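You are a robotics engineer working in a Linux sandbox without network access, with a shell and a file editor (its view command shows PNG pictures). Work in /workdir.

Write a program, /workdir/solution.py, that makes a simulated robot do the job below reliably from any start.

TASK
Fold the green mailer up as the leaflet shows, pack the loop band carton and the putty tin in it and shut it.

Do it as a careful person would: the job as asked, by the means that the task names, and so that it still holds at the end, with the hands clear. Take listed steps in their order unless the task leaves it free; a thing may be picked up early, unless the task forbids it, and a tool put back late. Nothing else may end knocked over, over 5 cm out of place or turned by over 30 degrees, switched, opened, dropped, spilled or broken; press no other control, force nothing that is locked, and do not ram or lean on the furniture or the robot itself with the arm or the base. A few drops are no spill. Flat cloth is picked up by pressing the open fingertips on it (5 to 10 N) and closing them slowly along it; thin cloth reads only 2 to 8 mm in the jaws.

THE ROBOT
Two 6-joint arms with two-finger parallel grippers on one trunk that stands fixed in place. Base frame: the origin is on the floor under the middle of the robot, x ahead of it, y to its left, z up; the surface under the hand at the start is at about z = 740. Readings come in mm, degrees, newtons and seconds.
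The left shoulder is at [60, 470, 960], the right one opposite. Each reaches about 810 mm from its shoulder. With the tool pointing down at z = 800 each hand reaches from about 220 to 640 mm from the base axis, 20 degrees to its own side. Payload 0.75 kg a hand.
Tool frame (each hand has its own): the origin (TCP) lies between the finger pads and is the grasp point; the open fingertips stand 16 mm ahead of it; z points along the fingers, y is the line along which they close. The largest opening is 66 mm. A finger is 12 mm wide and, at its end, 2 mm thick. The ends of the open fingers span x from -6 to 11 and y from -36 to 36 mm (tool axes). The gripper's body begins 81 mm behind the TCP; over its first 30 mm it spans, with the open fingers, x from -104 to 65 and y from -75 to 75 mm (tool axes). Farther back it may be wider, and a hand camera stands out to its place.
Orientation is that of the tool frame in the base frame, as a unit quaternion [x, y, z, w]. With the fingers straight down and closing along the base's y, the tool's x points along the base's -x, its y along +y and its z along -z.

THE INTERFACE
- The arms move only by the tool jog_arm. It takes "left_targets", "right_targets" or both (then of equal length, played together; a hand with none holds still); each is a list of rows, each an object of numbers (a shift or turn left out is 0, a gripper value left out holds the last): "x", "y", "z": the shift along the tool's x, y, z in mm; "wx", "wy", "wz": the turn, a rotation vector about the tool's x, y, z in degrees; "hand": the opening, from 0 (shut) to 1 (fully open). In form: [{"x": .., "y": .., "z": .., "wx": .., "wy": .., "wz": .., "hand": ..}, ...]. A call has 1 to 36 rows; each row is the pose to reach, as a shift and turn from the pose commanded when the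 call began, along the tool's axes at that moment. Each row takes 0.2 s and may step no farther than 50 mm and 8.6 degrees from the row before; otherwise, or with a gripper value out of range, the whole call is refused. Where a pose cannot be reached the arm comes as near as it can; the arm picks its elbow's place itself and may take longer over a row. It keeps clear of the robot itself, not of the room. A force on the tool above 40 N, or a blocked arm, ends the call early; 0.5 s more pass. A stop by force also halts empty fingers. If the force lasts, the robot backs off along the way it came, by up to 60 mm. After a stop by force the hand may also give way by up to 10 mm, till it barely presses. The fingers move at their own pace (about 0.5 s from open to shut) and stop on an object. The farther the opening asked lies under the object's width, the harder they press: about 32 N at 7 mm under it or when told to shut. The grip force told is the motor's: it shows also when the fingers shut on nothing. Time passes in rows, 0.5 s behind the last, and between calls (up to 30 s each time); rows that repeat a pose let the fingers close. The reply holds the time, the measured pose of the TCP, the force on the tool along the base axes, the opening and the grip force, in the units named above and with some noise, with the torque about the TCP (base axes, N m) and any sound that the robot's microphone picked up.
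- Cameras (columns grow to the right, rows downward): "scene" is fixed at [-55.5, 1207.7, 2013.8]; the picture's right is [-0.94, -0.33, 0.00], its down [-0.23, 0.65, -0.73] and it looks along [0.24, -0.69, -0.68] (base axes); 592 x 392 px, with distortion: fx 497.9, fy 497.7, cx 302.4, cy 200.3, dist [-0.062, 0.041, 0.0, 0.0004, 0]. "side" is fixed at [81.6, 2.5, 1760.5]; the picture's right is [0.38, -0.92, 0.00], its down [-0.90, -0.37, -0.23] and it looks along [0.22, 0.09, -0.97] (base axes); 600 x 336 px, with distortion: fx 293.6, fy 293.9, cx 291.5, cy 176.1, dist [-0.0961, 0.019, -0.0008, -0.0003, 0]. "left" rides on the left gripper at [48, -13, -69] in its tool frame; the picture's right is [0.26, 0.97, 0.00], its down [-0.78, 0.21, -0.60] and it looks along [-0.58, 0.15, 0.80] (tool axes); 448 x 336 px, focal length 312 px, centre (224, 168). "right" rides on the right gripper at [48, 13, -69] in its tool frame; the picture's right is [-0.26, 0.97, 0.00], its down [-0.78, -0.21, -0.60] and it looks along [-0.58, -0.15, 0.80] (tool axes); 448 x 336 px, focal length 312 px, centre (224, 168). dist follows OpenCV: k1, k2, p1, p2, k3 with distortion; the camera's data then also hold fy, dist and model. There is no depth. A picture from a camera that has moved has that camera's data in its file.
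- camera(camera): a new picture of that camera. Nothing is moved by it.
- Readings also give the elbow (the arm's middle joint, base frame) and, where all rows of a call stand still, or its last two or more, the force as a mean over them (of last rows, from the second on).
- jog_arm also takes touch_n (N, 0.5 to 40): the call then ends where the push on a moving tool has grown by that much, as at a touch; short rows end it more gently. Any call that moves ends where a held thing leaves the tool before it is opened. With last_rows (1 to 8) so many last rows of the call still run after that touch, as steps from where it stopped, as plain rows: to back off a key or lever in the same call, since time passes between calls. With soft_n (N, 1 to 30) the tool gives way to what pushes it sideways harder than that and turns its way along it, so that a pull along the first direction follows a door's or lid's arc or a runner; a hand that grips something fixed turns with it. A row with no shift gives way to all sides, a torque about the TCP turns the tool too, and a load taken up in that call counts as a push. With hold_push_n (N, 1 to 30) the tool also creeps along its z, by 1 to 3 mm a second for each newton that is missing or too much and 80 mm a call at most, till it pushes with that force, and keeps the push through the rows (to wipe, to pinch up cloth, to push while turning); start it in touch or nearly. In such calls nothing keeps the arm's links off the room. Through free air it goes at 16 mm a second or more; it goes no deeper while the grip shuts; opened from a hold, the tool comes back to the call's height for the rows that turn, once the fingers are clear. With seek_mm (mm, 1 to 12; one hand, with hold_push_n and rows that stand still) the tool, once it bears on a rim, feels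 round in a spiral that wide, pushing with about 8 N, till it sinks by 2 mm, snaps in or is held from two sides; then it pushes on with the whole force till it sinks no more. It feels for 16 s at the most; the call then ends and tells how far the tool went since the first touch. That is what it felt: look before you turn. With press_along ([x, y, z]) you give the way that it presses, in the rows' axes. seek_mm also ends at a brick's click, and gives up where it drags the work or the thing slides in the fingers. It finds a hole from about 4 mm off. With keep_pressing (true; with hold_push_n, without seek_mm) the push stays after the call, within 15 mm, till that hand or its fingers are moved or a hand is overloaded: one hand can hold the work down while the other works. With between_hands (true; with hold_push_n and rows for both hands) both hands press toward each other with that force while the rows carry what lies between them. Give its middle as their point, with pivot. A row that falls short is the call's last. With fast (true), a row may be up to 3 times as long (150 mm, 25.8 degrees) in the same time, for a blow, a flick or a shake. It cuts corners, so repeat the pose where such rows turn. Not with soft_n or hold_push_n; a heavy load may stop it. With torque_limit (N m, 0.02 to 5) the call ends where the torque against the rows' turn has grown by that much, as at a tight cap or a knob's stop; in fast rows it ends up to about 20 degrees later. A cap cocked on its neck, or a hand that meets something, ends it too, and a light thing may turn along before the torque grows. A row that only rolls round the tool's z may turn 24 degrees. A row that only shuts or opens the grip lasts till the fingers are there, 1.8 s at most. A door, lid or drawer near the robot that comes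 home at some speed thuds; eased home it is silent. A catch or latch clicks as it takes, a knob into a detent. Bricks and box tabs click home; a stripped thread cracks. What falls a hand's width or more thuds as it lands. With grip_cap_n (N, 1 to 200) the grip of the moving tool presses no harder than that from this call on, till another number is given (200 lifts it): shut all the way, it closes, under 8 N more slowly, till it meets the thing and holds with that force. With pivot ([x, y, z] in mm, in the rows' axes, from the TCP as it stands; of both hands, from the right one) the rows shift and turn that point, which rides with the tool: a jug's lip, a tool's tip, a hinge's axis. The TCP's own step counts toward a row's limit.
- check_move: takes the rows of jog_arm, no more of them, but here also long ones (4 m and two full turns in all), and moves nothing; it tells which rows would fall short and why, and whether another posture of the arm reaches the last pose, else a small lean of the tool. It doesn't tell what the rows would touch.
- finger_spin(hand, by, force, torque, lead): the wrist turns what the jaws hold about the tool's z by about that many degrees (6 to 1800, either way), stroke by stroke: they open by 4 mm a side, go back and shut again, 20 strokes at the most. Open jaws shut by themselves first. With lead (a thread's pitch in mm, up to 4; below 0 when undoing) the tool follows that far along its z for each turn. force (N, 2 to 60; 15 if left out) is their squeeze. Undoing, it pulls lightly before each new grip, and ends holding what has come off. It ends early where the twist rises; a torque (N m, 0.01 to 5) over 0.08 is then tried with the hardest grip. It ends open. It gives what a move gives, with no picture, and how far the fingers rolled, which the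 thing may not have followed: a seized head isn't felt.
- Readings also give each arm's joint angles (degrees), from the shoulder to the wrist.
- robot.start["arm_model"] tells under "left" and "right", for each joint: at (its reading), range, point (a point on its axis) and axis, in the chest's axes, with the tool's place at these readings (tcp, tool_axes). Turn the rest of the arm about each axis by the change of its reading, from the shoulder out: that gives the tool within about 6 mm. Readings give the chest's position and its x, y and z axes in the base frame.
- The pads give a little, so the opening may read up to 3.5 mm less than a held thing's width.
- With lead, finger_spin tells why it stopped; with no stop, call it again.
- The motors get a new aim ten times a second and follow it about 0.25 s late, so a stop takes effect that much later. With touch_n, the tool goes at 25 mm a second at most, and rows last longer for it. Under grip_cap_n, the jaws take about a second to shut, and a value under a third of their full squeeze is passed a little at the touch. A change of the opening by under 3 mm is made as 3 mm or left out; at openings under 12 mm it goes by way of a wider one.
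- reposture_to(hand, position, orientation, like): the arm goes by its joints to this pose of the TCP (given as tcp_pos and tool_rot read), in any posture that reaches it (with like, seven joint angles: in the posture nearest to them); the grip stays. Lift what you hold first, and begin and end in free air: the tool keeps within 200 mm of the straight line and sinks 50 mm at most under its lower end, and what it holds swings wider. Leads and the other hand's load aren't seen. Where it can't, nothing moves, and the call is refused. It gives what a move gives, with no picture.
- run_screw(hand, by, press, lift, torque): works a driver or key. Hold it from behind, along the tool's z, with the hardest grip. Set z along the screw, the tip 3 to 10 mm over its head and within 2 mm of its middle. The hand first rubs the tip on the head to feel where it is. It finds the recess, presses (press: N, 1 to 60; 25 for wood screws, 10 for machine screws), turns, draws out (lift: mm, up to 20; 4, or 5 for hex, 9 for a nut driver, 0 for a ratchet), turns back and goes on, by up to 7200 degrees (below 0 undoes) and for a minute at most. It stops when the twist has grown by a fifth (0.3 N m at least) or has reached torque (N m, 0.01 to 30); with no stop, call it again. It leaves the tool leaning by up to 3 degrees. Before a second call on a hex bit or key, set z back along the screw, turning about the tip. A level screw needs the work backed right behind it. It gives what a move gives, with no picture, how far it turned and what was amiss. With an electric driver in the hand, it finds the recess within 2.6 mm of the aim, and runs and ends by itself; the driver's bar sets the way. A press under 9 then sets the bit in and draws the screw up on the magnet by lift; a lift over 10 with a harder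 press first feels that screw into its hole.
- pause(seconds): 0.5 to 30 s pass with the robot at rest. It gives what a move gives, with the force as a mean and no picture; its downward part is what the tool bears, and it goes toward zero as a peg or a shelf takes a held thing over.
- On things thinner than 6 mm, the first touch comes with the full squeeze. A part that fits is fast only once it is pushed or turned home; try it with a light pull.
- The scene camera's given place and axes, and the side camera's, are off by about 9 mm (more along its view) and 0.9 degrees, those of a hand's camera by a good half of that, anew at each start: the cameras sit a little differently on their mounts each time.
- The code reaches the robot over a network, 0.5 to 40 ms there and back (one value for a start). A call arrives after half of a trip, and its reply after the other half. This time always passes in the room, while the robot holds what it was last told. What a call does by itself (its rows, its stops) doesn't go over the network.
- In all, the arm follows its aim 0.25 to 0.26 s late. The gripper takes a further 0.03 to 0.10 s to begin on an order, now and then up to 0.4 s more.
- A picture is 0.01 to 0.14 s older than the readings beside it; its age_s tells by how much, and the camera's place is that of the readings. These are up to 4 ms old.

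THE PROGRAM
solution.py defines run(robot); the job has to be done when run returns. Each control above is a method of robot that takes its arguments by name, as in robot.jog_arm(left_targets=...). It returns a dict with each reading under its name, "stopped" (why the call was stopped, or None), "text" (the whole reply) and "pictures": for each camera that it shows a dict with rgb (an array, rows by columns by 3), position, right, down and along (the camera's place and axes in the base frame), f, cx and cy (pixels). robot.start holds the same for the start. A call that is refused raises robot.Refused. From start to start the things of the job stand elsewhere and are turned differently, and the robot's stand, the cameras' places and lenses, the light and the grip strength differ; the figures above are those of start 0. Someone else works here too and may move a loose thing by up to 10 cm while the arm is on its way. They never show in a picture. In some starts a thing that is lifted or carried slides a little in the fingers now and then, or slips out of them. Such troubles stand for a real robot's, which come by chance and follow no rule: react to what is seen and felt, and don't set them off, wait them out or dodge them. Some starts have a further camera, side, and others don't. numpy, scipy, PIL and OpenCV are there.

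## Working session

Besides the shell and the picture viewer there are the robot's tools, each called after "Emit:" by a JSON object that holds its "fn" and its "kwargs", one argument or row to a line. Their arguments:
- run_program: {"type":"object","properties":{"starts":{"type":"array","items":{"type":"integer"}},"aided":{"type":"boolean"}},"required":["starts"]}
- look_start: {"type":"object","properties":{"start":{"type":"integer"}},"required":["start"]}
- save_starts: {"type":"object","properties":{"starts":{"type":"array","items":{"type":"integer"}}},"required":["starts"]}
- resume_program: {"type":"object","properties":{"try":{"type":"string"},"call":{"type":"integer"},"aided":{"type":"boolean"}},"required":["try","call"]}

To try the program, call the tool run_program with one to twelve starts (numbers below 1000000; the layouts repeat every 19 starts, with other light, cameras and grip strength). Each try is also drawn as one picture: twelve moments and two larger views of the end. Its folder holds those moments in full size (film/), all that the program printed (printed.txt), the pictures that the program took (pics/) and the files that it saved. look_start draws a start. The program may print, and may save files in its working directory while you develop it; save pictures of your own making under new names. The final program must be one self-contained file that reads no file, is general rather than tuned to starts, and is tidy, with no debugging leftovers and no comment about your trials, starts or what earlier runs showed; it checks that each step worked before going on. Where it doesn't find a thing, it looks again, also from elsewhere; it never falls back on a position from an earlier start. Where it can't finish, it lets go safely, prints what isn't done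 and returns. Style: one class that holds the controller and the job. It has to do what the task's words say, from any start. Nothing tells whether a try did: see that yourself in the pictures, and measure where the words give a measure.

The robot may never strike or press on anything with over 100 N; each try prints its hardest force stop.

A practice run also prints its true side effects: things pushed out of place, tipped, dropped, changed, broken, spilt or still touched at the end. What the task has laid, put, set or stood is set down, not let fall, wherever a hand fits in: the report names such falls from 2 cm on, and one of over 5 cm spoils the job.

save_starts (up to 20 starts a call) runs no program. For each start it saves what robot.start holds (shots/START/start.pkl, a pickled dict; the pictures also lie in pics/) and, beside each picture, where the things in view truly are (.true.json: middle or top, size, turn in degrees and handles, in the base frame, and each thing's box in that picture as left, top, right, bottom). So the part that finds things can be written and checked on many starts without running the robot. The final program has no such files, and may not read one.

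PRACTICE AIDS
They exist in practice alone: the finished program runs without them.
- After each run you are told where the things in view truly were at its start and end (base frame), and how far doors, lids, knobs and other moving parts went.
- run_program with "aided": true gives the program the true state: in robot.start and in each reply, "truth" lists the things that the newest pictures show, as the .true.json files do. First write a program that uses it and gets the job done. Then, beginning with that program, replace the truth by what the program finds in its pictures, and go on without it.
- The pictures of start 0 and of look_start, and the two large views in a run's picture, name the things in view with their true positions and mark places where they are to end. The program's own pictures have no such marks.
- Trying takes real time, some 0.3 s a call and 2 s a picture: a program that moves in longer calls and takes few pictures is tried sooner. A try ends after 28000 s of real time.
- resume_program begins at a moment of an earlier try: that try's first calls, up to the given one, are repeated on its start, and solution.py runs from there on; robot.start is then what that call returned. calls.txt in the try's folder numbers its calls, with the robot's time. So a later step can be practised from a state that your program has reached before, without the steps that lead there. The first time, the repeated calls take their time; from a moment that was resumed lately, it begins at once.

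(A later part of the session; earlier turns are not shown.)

```bash
cd /workdir; wc src/*.py; cat src/f_pack.py
```

```text
   409   3050  20731 src/a_head.py
   230   1405  11708 src/b_arm.py
   191   1225  11142 src/c_calib.py
   136   1016   8506 src/c_see.py
   399   2623  22623 src/d_fold.py
    97    576   5649 src/e_shut.py
   232   1502  12793 src/f_pack.py
   184    745   7553 src/g_job.py
  1878  12142 100705 total

    # ---------------------------------------------------------------- the carton and the tin

    def over_floor(self, place):
        return (np.abs(self.local(place[:3])[:2]) < (62, 98)).all()

    def spot_item(self, item, picture):
        """The best fit of a thing's place (x, y, z, heading) in a picture, and how good it is."""
        (eye, axes), best = picture['camera'], (None, 0.0)
        for patch in patches(tint(picture['rgb'], item) * picture['usable'] > 1):
            ray = rays_of(picture, axes, patch.mean(0))[0]
            spot = eye + ray * (TABLE + 15 - eye[2]) / min(ray[2], -0.01)
            if 140 < spot[0] < 760 and abs(spot[1]) < 620:
                floor = TABLE + CARD * self.over_floor(spot)
                fitter, spin = (fit_carton, 90) if item is CARTON else (fit_tin, 0)
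                fit = fitter(picture, patch, lambda x: (turns(Z, x[:, 3]), x[:, :3]), [*spot[:2], floor, 0], [28, 28, 0, spin])
                best = max(best, fit, key=lambda fit: fit[1])
        return best

    def look_at(self, spot, distance):
        """A picture of a spot on the table, taken with the hand of that side; None if it is out of reach."""
        hand = 'left' if spot[1] > 0 else 'right'
        for tilt in (-20, 0, 20):
            pose = self.view_pose(hand, np.array([*spot[:2], TABLE]), distance, tilt, 0, 0)
            if self.joints_for(hand, pose) is not None and self.room(pose) > 20:
                self.travel(hand, pose)
                return self.look(hand)
        return None

    def travel(self, hand, goal):
        """Takes one hand to a pose, over the mailer, with the other hand out of the way."""
        if abs(self.aim[OTHER[hand]].p[1]) < 300:
            self.swing(**{OTHER[hand]: self.park_pose(OTHER[hand])})
        self.swing(**{hand: goal})

    def find(self, item):
        """Looks for a thing where it was last seen, then farther and farther from there."""
        last = self.places.get(item.name, (330, 330 if item is CARTON else -330))[:2]
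        spots = [(x, y * side) for x, y in SEARCH_SPOTS for side in (1, -1)]
        for spot in [last] + sorted(spots, key=lambda spot: np.hypot(*np.subtract(spot, last))):
            for distance, enough in ((380, 0.6), (280, 0.35)):
                picture = self.look_at(spot, distance)
                spot, quality = self.spot_item(item, picture) if picture else (None, 0.0)
                self.note('look', item.name, spot, quality, self.titem(item))
                if quality < 0.25:
                    break
                if quality > enough:
                    self.places[item.name] = spot
                    return spot
        raise Failed(f'the {item.name} was not found')

    @staticmethod
    def corners(item, place):
        return place[:3] + item.corners @ turn(place[3] * Z).T

    @staticmethod
    def item_grip(item, place, tilt, gap=OPENING):
        """The pose that grips a thing at this place; the hand leans away from its camera's side."""
        frame = turn(place[3] * Z)
        return Pose(place[:3] + frame @ [-item.offset, 0, 4.5], frame @ turn(-tilt * Y) @ tool_axes(-Z, X), gap)

    def ease(self, hand, pose):
        """How much room a pose has: to the stand and the mailer, and to the ends of the joints' ranges."""
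        joints = [self.joints_for(hand, raised(pose, lift)) for lift in (0, 80)]
        if any(q is None for q in joints):
            return -np.inf
        spare = np.degrees(np.minimum(joints - JOINT_MIN - [0, 0, 0.2, 0, 0, 0], JOINT_MAX - joints)).min()
        return min(self.room(pose), self.card_room([pose], 30)[0], spare, 15)

    def draw_out(self, hand, item, place, toward):
        """Slides a thing that the open hand cannot get at toward a spot with more room, with a finger on its top."""
        top, way = place[:3] + ITEM_HEIGHT * Z, np.append(toward - place[:2], 0)
        way *= min(1.0, 60 / (np.linalg.norm(way) + 1e-6))
        pose = max((Pose(top, self.view_pose(hand, top, 0, tilt, heading, 0).R, 0.0)
                    for tilt in (0, -15, 15, -30, 30, 42) for heading in (0, 35, -35)),
                   key=lambda pose: min(self.ease(hand, pose), self.ease(hand, pose._replace(p=top + way))))
        if self.ease(hand, pose) < 5:
            raise Failed(f'the {item.name} lies out of reach')
        self.travel(hand, raised(pose, 80))
        self.press(**{hand: pose._replace(push=-4 * Z)})
        self.move(**{hand: pose._replace(p=top + way, push=way / 40 - 4 * Z)}, speed=40, rest=1)
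        self.let_up([hand], 80)
        self.places[item.name] = top + way

    def take(self, item, goals):
        """Grips a thing in a way that suits one of the goals; gives the hand, its tilt and that goal."""
        for _ in range(6):
            place = self.find(item)
            hand = 'left' if place[1] > 0 else 'right'
            choices = [(place + [0, 0, 0, spin], tilt, goal) for tilt in (10, 0, 16) for goal in goals(hand)
                       for spin in range(0, 360, item.alike)]
            place, tilt, goal = max(choices, key=lambda choice: self.merit(hand, item, *choice))
            grip = self.item_grip(item, place, tilt)
            if self.ease(hand, grip) < 9:
                self.draw_out(hand, item, place, goal[:2] if self.over_floor(place) else (310, 320 * SIDE[hand]))
                continue
            peek = grip._replace(p=grip.p + 85 * Z + (item.offset + 35 - tilt) * turn(place[3] * Z)[:, 0])
            if self.joints_for(hand, peek) is None or min(self.room(peek), self.card_room([peek], 30)[0]) < 10:
                peek = raised(grip, 85)
            self.travel(hand, peek)
            seen, quality = self.spot_item(item, self.look(hand))
            self.note('peek', seen, quality, 'grip', place, tilt, goal, self.titem(item))
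            if quality < 0.4 or np.linalg.norm(seen[:2] - place[:2]) > 12:
                self.move(**{hand: raised(peek, 60)})
                continue
            place = np.append(seen[:3], place[3] + (item is CARTON) * ((seen[3] - place[3] + 90) % 180 - 90))
            grip = self.item_grip(item, place, tilt)
            self.move(**{hand: raised(grip, 50)})
            self.move(**{hand: grip}, speed=60, rest=1)
            if self.pose(hand).p[2] < grip.p[2] + 5:
                self.move(**{hand: grip._replace(gap=item.width - 6)}, rest=4)
                self.note('gripped', self.reading[hand + '_gripper_width'], self.reading[hand + '_finger_force'])
                if self.holds(hand, item):
                    return hand, tilt, goal
            self.let_go(hand, OPENING)
        raise Failed(f'the {item.name} could not be gripped')

    def merit(self, hand, item, place, tilt, goal):
        """How good a grip is: with room at both ends of the way, and with little rolling of the wrist between them."""
        grips = [self.item_grip(item, end, tilt) for end in (place, goal)]
        first, last = (self.joints_for(hand, grip) for grip in grips)
        if first is None or last is None:
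            return -np.inf
        return min(self.ease(hand, grip) for grip in grips) - 0.01 * np.degrees(abs(first[5] - last[5]))

    def holds(self, hand, item):
        width, force = self.reading[hand + '_gripper_width'], self.reading[hand + '_finger_force']
        return abs(width - item.width + 1) < 4.5 and force > 6

    def let_go(self, hand, gap, height=110):
        here = self.aim[hand]._replace(gap=gap)
        self.move(**{hand: here}, rest=3)
        self.move(**{hand: here._replace(p=np.append(here.p[:2], TABLE + height))}, speed=100)
        self.move(**{hand: self.aim[hand]._replace(gap=OPENING)}, rest=2)

    def route(self, start, goal):
        """The poses by which a thing is carried: low over the table, round the lid and over the side wall."""
        def at(pose, height, aside=0.0):
            v = self.local(pose.p)[1]
            outward = self.way(0, np.sign(v) * max(aside - abs(v), 0), 0)
            return pose._replace(p=np.append(pose.p[:2], TABLE + height) + outward)

        if self.angles['back'] < 30:
            return [at(start, 32), at(goal, 32)]
        if abs(self.local(start.p)[1]) < 190:
            return [at(start, 88), at(goal, 88)]
        gate = goal._replace(p=self.at(self.local(goal.p)[0], np.sign(self.local(start.p)[1]), 0))
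        return [at(start, 32), at(start, 36, 275), at(gate, 40, 275), at(gate, 88, 175), at(goal, 88)]

    def carry(self, item, goals):
        """Picks a thing up and sets it down at a goal; tells whether it stayed in the fingers."""
        hand, tilt, goal = self.take(item, goals)
        down = self.item_grip(item, goal, tilt, item.width - 6)
        self.load = hand, item, [self.aim[hand]]
        for pose in self.route(self.aim[hand], down):
            if self.holds(hand, item):
                self.swing(**{hand: pose})
                self.load[2].append(pose)
        if self.holds(hand, item):
            shift = (self.slid(hand, item, tilt) if item is CARTON else 0.0) * turn(goal[3] * Z)[:, 0]
            self.move(**{hand: [pose._replace(p=pose.p - shift) for pose in (self.aim[hand], down)]}, speed=50, rest=1)
        kept, self.load = self.holds(hand, item), None
        self.note('carried', kept, self.pose(hand).p - down.p, self.titem(item))
        self.places[item.name] = self.pose(hand).p
        self.let_go(hand, item.width + 8)
        return kept

    def put_back(self):
        """Takes the carried thing back along its way and sets it down where it was."""
        (hand, item, poses), self.load = self.load, None
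        if self.holds(hand, item):
            self.move(**{hand: poses[::-1]}, speed=80, rest=1)
        self.let_go(hand, item.width + 8)

    def slid(self, hand, item, tilt):
        """How far a held thing lies along its length from where it was gripped."""
        picture, pose = self.look(hand), self.pose(hand)
        frame = pose.R @ self.item_grip(item, np.zeros(4), tilt).R.T

        def poses(x):
            return frame @ turns(Y, x[:, 3]), pose.p + ([item.offset, 0, -4.5] + x[:, :3]) @ frame.T

        fits = [fit_carton(picture, patch, poses, [0, 0, 0, 0], [16, 0, 8, 12])
                for patch in patches(tint(picture['rgb'], item) > 1)]
        shift, quality = max(fits, key=lambda fit: fit[1], default=(None, 0.0))
        self.note('slid', shift, quality)
        return shift[0] - np.clip(shift[0], -2, 2) if quality > 0.2 else 0.0

    def clutter(self, item, spot):
        """The share of a patch of table, large enough for a thing, that does not look bare."""
        picture = self.look_at(spot, 330)
        if picture is None:
            return 1.0
        length, width, _ = item.corners.max(0) + 12
        patch = np.array([(x, y, 0) for x in np.arange(-length, length, 3) for y in np.arange(-width, width, 3)])
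        pixels = project(picture, *picture['camera'], patch + [*spot, TABLE])
        shades = np.log([sample(picture['rgb'][..., k].astype(float), pixels) + 10 for k in range(3)]).T
        return np.mean(np.abs(shades - np.median(shades, 0)).max(1) > 0.5)

    def set_aside(self, item):
        """Moves a thing that lies where the hands will sweep while they fold."""
        for _ in range(5):
            place = self.find(item)
            x, y, _ = np.abs(self.corners(item, place)).T
            if not (((y < 292) & (x < 555)) | ((y < 385) & (352 < x) & (x < 550))).any():
                return
            clutter = {}
            for x, y in item.spots:
                spot = x, y * np.sign(place[1])
                clutter[spot] = self.clutter(item, spot)
                if clutter[spot] < 0.01:
                    break
            self.note('clutter', clutter)
            spot = min(clutter, key=clutter.get)
            goals = [np.array([*spot, TABLE, spin]) for spin in range(0, 360, item.alike)]
            self.attempt(lambda: self.carry(item, lambda hand: goals))
        raise Failed(f'the {item.name} could not be moved out of the way')

    def pack(self, item):
        """Sets a thing down on the mailer's floor, on the side that is still free."""
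        def berths(hand):
            u, v = item.berth
            others = [self.local(self.places[name][:3])[1] for name in self.packed]
            return [np.append(self.at(u, v * (-np.sign(others[0]) if others else SIDE[hand]), CARD), self.box[2])]

        self.carry(item, berths)

    def lies_inside(self, item):
        """Whether a thing lies on the mailer's floor, clear of where the flap and the wings go."""
        corners = np.array([self.local(corner) for corner in self.corners(item, self.find(item))])
        self.note('packed', corners.min(0), corners.max(0))
        return corners[:, 0].min() > -55 and corners[:, 0].max() < 64 and np.abs(corners[:, 1]).max() < 82
```

```bash
cd /workdir; cat src/a_head.py
```

```text
"""Folds the green mailer, packs the carton and the tin in it and shuts it.

Lengths are in mm, forces in N. Mailer frame: origin under the middle of the floor, u toward the
lid, v to the left, w up. The pose of a hand is the point between its fingertips and its tool axes.
"""
import re
from collections import namedtuple

import cv2
import numpy as np
from scipy import ndimage
from scipy.optimize import least_squares
from scipy.spatial.transform import Rotation

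HANDS = ('left', 'right')
SIDE = {'left': 1, 'right': -1}
OTHER = {'left': 'right', 'right': 'left'}
TABLE, TABLE_FRICTION = 740.0, 0.35
X, Y, Z = np.eye(3)

# The arms: lengths, the joint ranges that are used, and how far the soft joints (degrees) yield to a torque (N m).
UPPER_ARM, FOREARM, HAND_LENGTH = np.array([60.0, 0.0, 300.0]), 300.0, 199.7
JOINT_MIN = np.radians([-173, -102, 17, -173, 4, -173])
JOINT_MAX = np.radians([173, 68, 176, 173, 124, 173])
JOINT_SAG = np.array([0.0, 0.14, 0.21, 0.4, 0.35, 0.5])
JOINT_GIVE = np.array([0.72, 0.18, 0.21, 0.8, 0.45, 0.8])
JOINT_BIAS = np.array([-0.06, 0.05, 0.0, 0.04, 0.17, 0.0])
JOINT_DRAG = np.array([0.12, 0.25, 0.33, 0.13, 0.19, 0.13])

# The fingers in the tool frame: the point between their tips, and the outline of one that is open.
TIP = np.array([3.9, 0.0, 16.0])
OPENING = 66.0
FINGER_LINES = np.array([[(-9.67, 35.24, -10), (-1.05, 33, 16)], [(-1.05, 33, 16), (8.91, 33, 16)],
                         [(8.91, 34.67, 16), (14.49, 45.26, -10)]])

# The hand as blocks in its tool frame (rail, camera, housing, motor), and points all over it.
HAND_PARTS = np.array([[(-22, -75, -111), (22, 75, -81)], [(25, -32, -105), (68, 32, -60)],
                       [(-104, -32, -155), (-45, 32, -95)], [(-38, -38, -235), (38, 38, -111)]], float)
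HAND_HULL = np.array([(x, y, z) for part in HAND_PARTS for x in part[:, 0] for y in part[:, 1] for z in part[:, 2]])
HAND_SKIN = np.vstack([np.stack(np.meshgrid(*np.linspace(*part, 5).T), -1).reshape(-1, 3) for part in HAND_PARTS])
FINGER_SKIN = np.array([(x, side, 16 - s) for s in range(0, 66, 5) for x in (-1 - 0.33 * s, 9 + 0.22 * s)
                        for side in (-1, 1)])

# The edge of the stand that the arms are on, and how far outward and upward a free path may bulge.
STAND_FRONT, STAND_TOP = 175.0, 835.0
DETOURS = [(0, 0), (30, 0), (0, 30), (60, 0), (50, 50), (0, 80), (110, 20), (100, 100)]

# Where the mailer lies (x, y, heading) while it is flat, while its front wall is raised, and from then on.
FLAT_STATION, FRONT_STATION, STATION = np.array([(295.0, 20.0, 11.0), (413.0, 8.0, -1.0), (400.0, 0.0, 0.0)])

# Views of the flat blank: u, v of the spot looked at, distance, tilt, heading and roll of the hand.
SURVEY_VIEWS = [(70, 20, 380, 0, 0, 0), (40, 110, 300, -10, 0, 60), (0, 170, 240, 0, 0, 95), (30, 140, 240, 25, 50, -10),
                (120, 60, 300, 20, 0, 10), (60, 40, 260, 15, 0, -60), (60, 140, 220, 20, -50, 40),
                (90, 120, 190, -10, 0, -20)]

# The left half of the flat blank's outline.
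CARD = 3.0
HALF_OUTLINE = [
    (-113, 0), (-116.2, 8.5), (-124.1, 11.2), (-124.1, 95), (-122.1, 95), (-120, 127.1), (-106.2, 152),
    (-67.5, 152), (-65, 149), (-65, 95), (-61.7, 98.3), (-62.6, 161.3), (-58.5, 161.3), (-55.4, 228.5),
    (-45, 228.5), (-43, 229.7), (-22, 229.7), (-20, 228.5), (20, 228.5), (22, 229.7), (43, 229.7),
    (45, 228.5), (55.4, 228.5), (58.5, 161.3), (62.6, 161.3), (61.7, 98.3), (65, 95), (65, 149),
    (67.5, 152), (106.2, 152), (120, 127.1), (122.1, 95), (124.1, 95), (124.1, 87.2), (127.5, 87.2),
    (129.5, 98.4), (138.5, 112.3), (153.3, 125.7), (177.4, 140.7), (218.6, 140.7), (237.5, 87.2),
    (244.5, 87.4), (244.5, 82.2), (281.4, 82.2), (290, 79.4), (297.1, 73.2), (301, 63.4), (301, 0)]
OUTLINE = np.array(HALF_OUTLINE + [(u, -v) for u, v in HALF_OUTLINE[-2:0:-1]], float)

# The panels: the one that each hangs on, its crease (a point and the way outward) and its outline when flat.
Panel = namedtuple('Panel', 'parent crease outward outline')
PANELS = {
    'floor': Panel(None, (0, 0), (1, 0), [(-61.5, -98.3), (61.5, -98.3), (61.5, 98.3), (-61.5, 98.3)]),
    'front': Panel('floor', (-61.5, 0), (-1, 0), [
        (-61.5, 95), (-124.1, 95), (-124.1, 11.2), (-116.2, 8.5), (-113, 0), (-116.2, -8.5), (-124.1, -11.2),
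        (-124.1, -95), (-61.5, -95)]),
    'back': Panel('floor', (61.5, 0), (1, 0), [(61.5, -95), (124.5, -95), (124.5, 95), (61.5, 95)]),
    'lid': Panel('back', (124.5, 0), (1, 0), [(124.5, -87.2), (244.2, -87.2), (244.2, 87.2), (124.5, 87.2)]),
    'flap': Panel('lid', (244.2, 0), (1, 0), [
        (244.2, -82.2), (281.4, -82.2), (290, -79.4), (297.1, -73.2), (301, -63.4), (301, 63.4), (297.1, 73.2),
        (290, 79.4), (281.4, 82.2), (244.2, 82.2)])}
for _hand in HANDS:
    for _name, _parent, _v, _outline in (
            ('front ear', 'front', 95, [(-65, 95), (-65, 149), (-67.5, 152), (-106.2, 152), (-120, 127.1), (-122.1, 95)]),
            ('back ear', 'back', 95, [(122.1, 95), (120, 127.1), (106.2, 152), (67.5, 152), (65, 149), (65, 95)]),
            ('wall', 'floor', 98.3, [(61.7, 98.3), (62.6, 161.3), (-62.6, 161.3), (-61.7, 98.3)]),
            ('rim', _hand + ' wall', 161.3, [(58.5, 161.3), (58.2, 168.2), (-58.2, 168.2), (-58.5, 161.3)]),
            ('lining', _hand + ' rim', 168.2, [(58.2, 168.2), (55.4, 228.5), (-55.4, 228.5), (-58.2, 168.2)]),
            ('wing', 'lid', 87.2, [(237.5, 87.2), (218.6, 140.7), (177.4, 140.7), (153.3, 125.7), (138.5, 112.3),
                                   (129.5, 98.4), (127.5, 87.2)])):
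        PANELS[f'{_hand} {_name}'] = Panel(_parent, (0, SIDE[_hand] * _v), (0, SIDE[_hand]),
                                           [(u, SIDE[_hand] * v) for u, v in _outline[::SIDE[_hand]]])

BOUNDS = np.array([[(*np.min(p.outline, 0), 0), (*np.max(p.outline, 0), CARD)] for p in PANELS.values()])
CORNERS = np.array([(*corner, CARD / 2) for panel in PANELS.values() for corner in panel.outline])
CORNER_PANELS = np.array([k for k, panel in enumerate(PANELS.values()) for _ in panel.outline])

# The blank in cells of a quarter of a millimetre: 2 on its green face, 1 on its cut edge.
SHEET_CORNER = np.array([-130.0, -235.0])
SHEET = cv2.fillPoly(np.zeros((1880, 1750), np.uint8), [np.int32(np.round(4 * (OUTLINE - SHEET_CORNER)))], 1)
SHEET += cv2.erode(SHEET, np.ones((5, 5), np.uint8))

# Rolling a side in: angle of the wall and of the two creases on its top, slope and tilt of the hand, force,
# and how far the outer finger stays from the wall.
LIFT_PATH = [(15, 18, 45, 0, 1), (30, 28, 48, 0, 1), (50, 38, 62, 0, 1.5), (68, 50, 78, 15, 2), (82, 65, 86, 28, 2),
             (89, 80, 90, 30, 2.5)]
CATCH_PATH = np.array([(24, 112, 30, 5), (55, 108, 58, 12), (70, 106, 72, 19), (90, 104, 90, 30)])
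TUCK_PATH = [(90, 105, 90, 30, 3, 11), (90, 130, 96, 28, 3, 2), (90, 150, 102, 28, 2, 2), (90, 162, 105, 28, 1, 2)]

# Tucking the flap in: angle of the flap and of the lid, force.
SHUT_PATH = [(80, 40, 2), (100, 45, 4), (120, 50, 4.5), (120, 58, 3.5), (114, 66, 2.5), (110, 72, 2.5)]

# How a side may stand: rolled in, or sprung back.
SIDE_PARTS = (' wall', ' rim', ' lining')
SIDE_STATES = [(90, 88, 92)] + [(wall, roll / 2, roll / 2) for wall in range(0, 73, 6) for roll in range(0, 151, 15)]

# How the lid may stand after the flap was pushed at the front wall: with the flap inside it, or outside.
LID_STATES = ([{'lid': lid, 'flap': 90 + 0.65 * (90 - lid)} for lid in range(62, 92, 4)]
              + [{'lid': lid, 'flap': flap} for lid in range(30, 85, 6) for flap in (45, 55, 65)])

# The things to pack: width, corners, the turns that leave it alike, how far off its middle it is gripped,
# its place in the mailer, and places beside the work where it can wait.
Item = namedtuple('Item', 'name width corners alike offset berth spots')
ITEM_HEIGHT, STRIPE = 19.0, 17.0
CARTON = Item('loop band carton', 50.0,
              np.array([(u, v, w) for u in (-50, 50) for v in (-25, 25) for w in (0, ITEM_HEIGHT)]),
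              180, 15.0, (2, 36), ((290, 362), (290, 420), (260, 345)))
TIN = Item('putty tin', 56.0,
           np.array([(28 * np.cos(a), 28 * np.sin(a), w) for a in np.radians(range(0, 360, 15)) for w in (0, ITEM_HEIGHT)]),
           30, 0.0, (-10, 36), ((588, 258), (285, 325), (588, 310)))
PRINT_SPOTS = np.array([(side * u, v, ITEM_HEIGHT) for side in (1, -1) for u in (7, 21, 35, 46, 48.5, 51.5, 54)
                        for v in (-29, -26.5, -23.5, -21, -14, -3, 4, 6.5, 9.5, 12, 21, 23.5, 26.5, 29)])
SEARCH_SPOTS = [(330, 330), (500, 300), (300, 450), (480, 450), (300, 170), (520, 130), (640, 300)]
COMPASS = np.array([(np.cos(a), np.sin(a)) for a in np.radians(np.arange(0, 360, 7.5))])

Pose = namedtuple('Pose', 'p R gap push', defaults=(None, (0.0, 0.0, 0.0)))


class Failed(Exception):
    """A step that cannot be finished."""


def unit(v):
    v = np.asarray(v, float)
    return v / np.linalg.norm(v)


def sin(degrees):
    return np.sin(np.radians(degrees))


def cos(degrees):
    return np.cos(np.radians(degrees))


def turn(rotvec):
    """The matrix of a rotation vector given in degrees."""
    return cv2.Rodrigues(np.radians(np.asarray(rotvec, float)))[0]


def rotvec(R):
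    return Rotation.from_matrix(R).as_rotvec(degrees=True)


def tool_axes(fingers, back):
    """Tool axes from the way the fingers point and, roughly, the side that the camera is on."""
    z = unit(fingers)
    x = unit(back - z * (z @ back))
    return np.column_stack([x, np.cross(z, x), z])


def raised(pose, height):
    return pose._replace(p=pose.p + height * Z)


def folded(name, angles):
    """The turn and the shift that take a panel from the flat blank to its place at these crease angles."""
    panel = PANELS[name]
    if panel.parent is None:
        return np.eye(3), np.zeros(3)
    R, shift = folded(panel.parent, angles)
    fold = turn(angles.get(name, 0.0) * np.array([panel.outward[1], -panel.outward[0], 0]))
    crease = np.array([*panel.crease, CARD / 2])
    return R @ fold, shift + R @ (crease - fold @ crease)


def between(name, low, high):
    """The guesses for a crease that may stand anywhere in a range."""
    return [{name: angle} for angle in np.arange(low, high + 1, 4.0)]


def about_y(a):
    c, s = np.cos(a), np.sin(a)
    return np.array([[c, 0, s], [0, 1, 0], [-s, 0, c]])


def about_z(a):
    c, s = np.cos(a), np.sin(a)
    return np.array([[c, -s, 0], [s, c, 0], [0, 0, 1]])


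def shoulder(hand):
    return np.array([60.0, 470.0 * SIDE[hand], 960.0])


def forward(hand, q):
    """TCP, tool axes, joint axes and a point on each axis, for the joint angles q (radians)."""
    side, base = SIDE[hand], shoulder(hand)
    waist = about_z(-side * q[0])
    upper = waist @ about_y(q[1])
    fore = upper @ about_y(q[2])
    rolled = fore @ about_z(-side * q[3])
    R = rolled @ about_y(q[4]) @ about_z(-side * q[5])
    elbow = base + upper @ UPPER_ARM
    wrist = elbow + fore[:, 2] * FOREARM
    axes = np.array([-side * Z, waist[:, 1], waist[:, 1], -side * fore[:, 2], rolled[:, 1], -side * R[:, 2]])
    return wrist + R[:, 2] * HAND_LENGTH, R, axes, np.array([base, base, elbow, wrist, wrist, wrist])


def inverse(hand, p, R):
    """The joint angles for a pose of the TCP, with elbow up and wrist down; None if out of reach."""
    side, wrist = SIDE[hand], p - R[:, 2] * HAND_LENGTH - shoulder(hand)
    upper, kink = np.linalg.norm(UPPER_ARM), np.arctan2(UPPER_ARM[0], UPPER_ARM[2])
    stretch = (wrist @ wrist - upper ** 2 - FOREARM ** 2) / (2 * upper * FOREARM)
    if abs(stretch) > 1:
        return None
    bend, heading = np.arccos(stretch), np.arctan2(wrist[1], wrist[0])
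    lift = (np.arctan2(np.hypot(*wrist[:2]), wrist[2])
            - np.arctan2(FOREARM * np.sin(bend), upper + FOREARM * np.cos(bend)))
    M = (about_z(heading) @ about_y(lift + bend)).T @ R
    return np.array([-side * heading, lift - kink, bend + kink, -side * np.arctan2(M[1, 2], M[0, 2]),
                     np.arccos(np.clip(M[2, 2], -1, 1)), -side * np.arctan2(M[2, 1], -M[2, 0])])


def past_stand(eye, points):
    """Which points on the table can be seen from eye, over the edge of the robot's stand."""
    share = min(1.0, (STAND_TOP - TABLE) / (eye[2] - TABLE))
    return np.minimum(points[:, 0], points[:, 0] + share * (eye[0] - points[:, 0])) > STAND_FRONT + 10


def project(picture, place, axes, points):
    """The pixels of points, for a camera at place with the axes right, down and along as columns."""
    d = (points - place) @ axes
    x, y = np.moveaxis(d[..., :2] / np.maximum(d[..., 2:], 1.0), -1, 0)
    if 'dist' in picture:
        k1, k2, p1, p2, k3 = picture['dist']
        r = np.minimum(x * x + y * y, 3)
        gain = 1 + k1 * r + k2 * r * r + k3 * r ** 3
        x, y = x * gain + 2 * p1 * x * y + p2 * (r + 2 * x * x), y * gain + p1 * (r + 2 * y * y) + 2 * p2 * x * y
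    return np.stack([picture['f'] * x + picture['cx'], picture.get('fy', picture['f']) * y + picture['cy']], -1)


def rays_of(picture, axes, pixels):
    """The unit directions in which a camera sees these pixels."""
    lens = np.array([[picture['f'], 0, picture['cx']], [0, picture.get('fy', picture['f']), picture['cy']], [0, 0, 1]])
    flat = cv2.undistortPoints(np.reshape(pixels, (-1, 1, 2)).astype(float), lens, np.array(picture.get('dist', [0.0] * 5)))
    rays = np.column_stack([flat[:, 0], np.ones(len(flat))]) @ axes.T
    return rays / np.linalg.norm(rays, axis=1)[:, None]


def camera_pose(picture):
    U, _, V = np.linalg.svd(np.array([picture['right'], picture['down'], picture['along']], float).T)
    return np.array(picture['position'], float), U @ V


def sample(image, pixels, outside=0.0):
    return ndimage.map_coordinates(image, [pixels[..., 1], pixels[..., 0]], order=1, cval=outside)


def chroma(rgb):
    return rgb.astype(np.float32) @ np.float32([-0.5, 1, -0.5])


def greenness(rgb):
    f = cv2.GaussianBlur(rgb.astype(np.float32), (0, 0), 0.7)
    return (f[..., 1] - np.maximum(f[..., 0], f[..., 2] - 2)) / (f.mean(-1) + 12)


def tint(rgb, item):
    """How much each pixel has of the carton's yellow or the tin's red; above 1 it has that colour."""
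    r, g, b = cv2.GaussianBlur(rgb.astype(np.float32), (0, 0), 0.7).transpose(2, 0, 1)
    if item is TIN:
        excess = (r - np.maximum(g, b) - np.maximum(g - b, 0)) / 0.16
    else:
        excess = (np.minimum(r, g) - b - 0.7 * np.abs(r - g)) / 0.26
    return excess / ((r + g + b) / 3 + 12) * (excess > 0.45 * ndimage.maximum_filter(excess, 5))


def patches(mask):
    """The pixels of each patch of a mask."""
    mask = ndimage.binary_opening(mask, np.ones((2, 2)))
    labels, count = ndimage.label(ndimage.binary_dilation(mask, iterations=3))
    found = (np.argwhere(mask & (labels == k + 1))[:, ::-1] for k in range(count))
    return [patch for patch in found if len(patch) > 80]


def grid_search(score, start, spans):
    """The parameters, within spans of start, that score highest; score takes rows of them and a slack in pixels."""
    x, spans = np.array(start, float), np.array(spans, float)
    for count, slack in ((8, 6.0), (3, 4.0), (3, 2.5), (3, 2.0)):
        steps = [np.linspace(-span, span, 2 * count + 1 if span else 1) for span in spans]
        tries = x + np.stack(np.meshgrid(*steps), -1).reshape(-1, len(x))
        scores = score(tries, slack)
        x, spans = tries[scores.argmax()], spans * 1.3 / count
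    return x, scores.max()


def placed(points, frames, origins):
    """A thing's points for each of these poses."""
    return origins[:, None] + points @ frames.transpose(0, 2, 1)


def fit_tin(picture, patch, poses, start, spans):
    """The pose at which the tin's picture holds a red patch and touches it from the most sides, and that share."""
    far = patch[(patch @ COMPASS.T).argmax(0)]
    whole = ((far >= 2) & (far <= np.subtract(picture['rgb'].shape[1::-1], 3))).all(1)
    reach = (far * COMPASS).sum(1)[whole] + 0.3

    def score(x, slack):
        pixels = project(picture, *picture['camera'], placed(TIN.corners, *poses(x)))
        over = (reach - (pixels @ COMPASS[whole].T).max(1)) / slack
        return (1 - np.where(over > 0, over ** 2, np.minimum(over ** 2, 1))).sum(1) / len(COMPASS)

    return grid_search(score, start, spans)


def fit_carton(picture, patch, poses, start, spans):
    """The pose at which the print on the carton's top, yellow with a dark stripe, fits best near a patch, and how well."""
    light = cv2.GaussianBlur(picture['rgb'][..., 1].astype(np.float32), (0, 0), 0.7)
    level = np.percentile(light[patch[:, 1], patch[:, 0]], 70)
    yellow = np.clip(tint(picture['rgb'], CARTON) - 0.5, 0, 1) * np.clip(light / level, 0, 1)
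    dark = np.clip(3.5 - 5 * light / level, 0, 1) * np.clip(1 - 3 * yellow, 0, 1) * np.clip(1 - 2 * picture['green'], 0, 1)
    u, v = PRINT_SPOTS[:, 0], PRINT_SPOTS[:, 1]
    on_top, striped = (np.abs(u) < 50) & (np.abs(v) < 25), v > 25 - STRIPE
    weights = np.where(on_top & ~striped, 1.0, -0.5), np.where(striped, np.where(on_top, 1.0, -0.5), 0.0)
    fits = []
    for way in (1, -1):
        def score(x, slack):
            pixels = project(picture, *picture['camera'], placed(PRINT_SPOTS * [way, way, 1], *poses(x)))
            return sum(sample(cv2.GaussianBlur(np.float32(image * picture['usable']), (0, 0), slack / 3), pixels) @ weight
                       for image, weight in zip((yellow, dark), weights)) / on_top.sum()

        fits.append(grid_search(score, start, spans))
    return max(fits, key=lambda fit: fit[1])


def turns(axis, degrees):
    return Rotation.from_rotvec(np.outer(degrees, axis), degrees=True).as_matrix()


def edge_points(polygon, step):
    """Points along a polygon's sides and the direction of the side at each."""
    points, ways = [], []
    for a, b in zip(polygon, np.roll(polygon, -1, 0)):
        length = np.linalg.norm(b - a)
        if length >= 6:
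            n = max(1, int((length - 4) / step))
            points.append(a + ((2 + (np.arange(n) + 0.5) / n * (length - 4)) / length)[:, None] * (b - a))
            ways.append(np.tile((b - a) / length, (n, 1)))
    return np.vstack(points), np.vstack(ways)


BORDERS = np.array([(k, *point, w, *way, 0) for k, panel in enumerate(PANELS.values())
                    for point, way in zip(*edge_points(np.array(panel.outline, float), 4.0)) for w in (0, CARD)])


def shaped(angles):
    """The turns and the shifts of all panels at these crease angles."""
    return tuple(map(np.array, zip(*(folded(name, angles) for name in PANELS))))


def borders(shape, which=slice(None), along=0.0):
    """Points on the borders of the panels' faces, in the mailer's frame."""
    rows = BORDERS[which]
    turns, shifts = (a[rows[:, 0].astype(int)] for a in shape)
    return np.einsum('nij,nj->ni', turns, rows[:, 1:4] + along * rows[:, 4:]) + shifts


def cast(shape, place, rays):
    """For each ray: how far off it meets the card, and whether on a green face rather than a cut edge."""
    turns, shifts = shape
    starts, ways = np.einsum('pji,pj->pi', turns, place - shifts), (rays @ turns + 1e-9).astype(np.float32)
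    a, b = ((BOUNDS[:, k] - starts).astype(np.float32)[:, None] / ways for k in (0, 1))
    near, far = np.minimum(a, b).max(-1), np.maximum(a, b).min(-1)
    panel, ray = np.nonzero((near < far) & (near > 0))
    reach = near[panel, ray, None] + (far - near)[panel, ray, None] * np.linspace(0, 1, 5)
    cells = np.int32(4 * (starts[panel, None, :2] + reach[..., None] * ways[panel, ray, None, :2] - SHEET_CORNER) + 0.5)
    sheet = SHEET[cells[..., 1], cells[..., 0]]
    reach = np.where(sheet > 0, reach, np.inf).min(1)
    order = np.argsort(-reach)
    depth, green = np.full(len(rays), np.inf), np.zeros(len(rays), bool)
    depth[ray[order]], green[ray[order]] = reach[order], sheet[order, 0] == 2
    return depth, green


def edge_normals(picture, camera, points, ways, outward):
    """Pixels of edge points and the unit normals of the edges there, on the side of outward."""
    pixels = project(picture, *camera, points)
    along = project(picture, *camera, points + 0.5 * ways) - pixels
    normals = np.column_stack([-along[:, 1], along[:, 0]])
    normals *= np.sign((normals * (project(picture, *camera, points + 0.5 * outward) - pixels)).sum(1))[:, None]
    return pixels, normals / (np.linalg.norm(normals, axis=1)[:, None] + 1e-9)


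def half_level(image, pixels, normals):
    """How far along the normals a nearby fall of the image lies, and how high it is."""
    profile = sample(image, pixels[:, None] + np.arange(-4, 4.1, 0.5)[:, None] * normals[:, None])
    high, low = profile[:, :3].mean(1), profile[:, -3:].mean(1)
    return 0.5 * ((profile[:, 2:-2] - low[:, None]) / (high - low + 1e-6)[:, None]).sum(1) - 3.25, high - low
```

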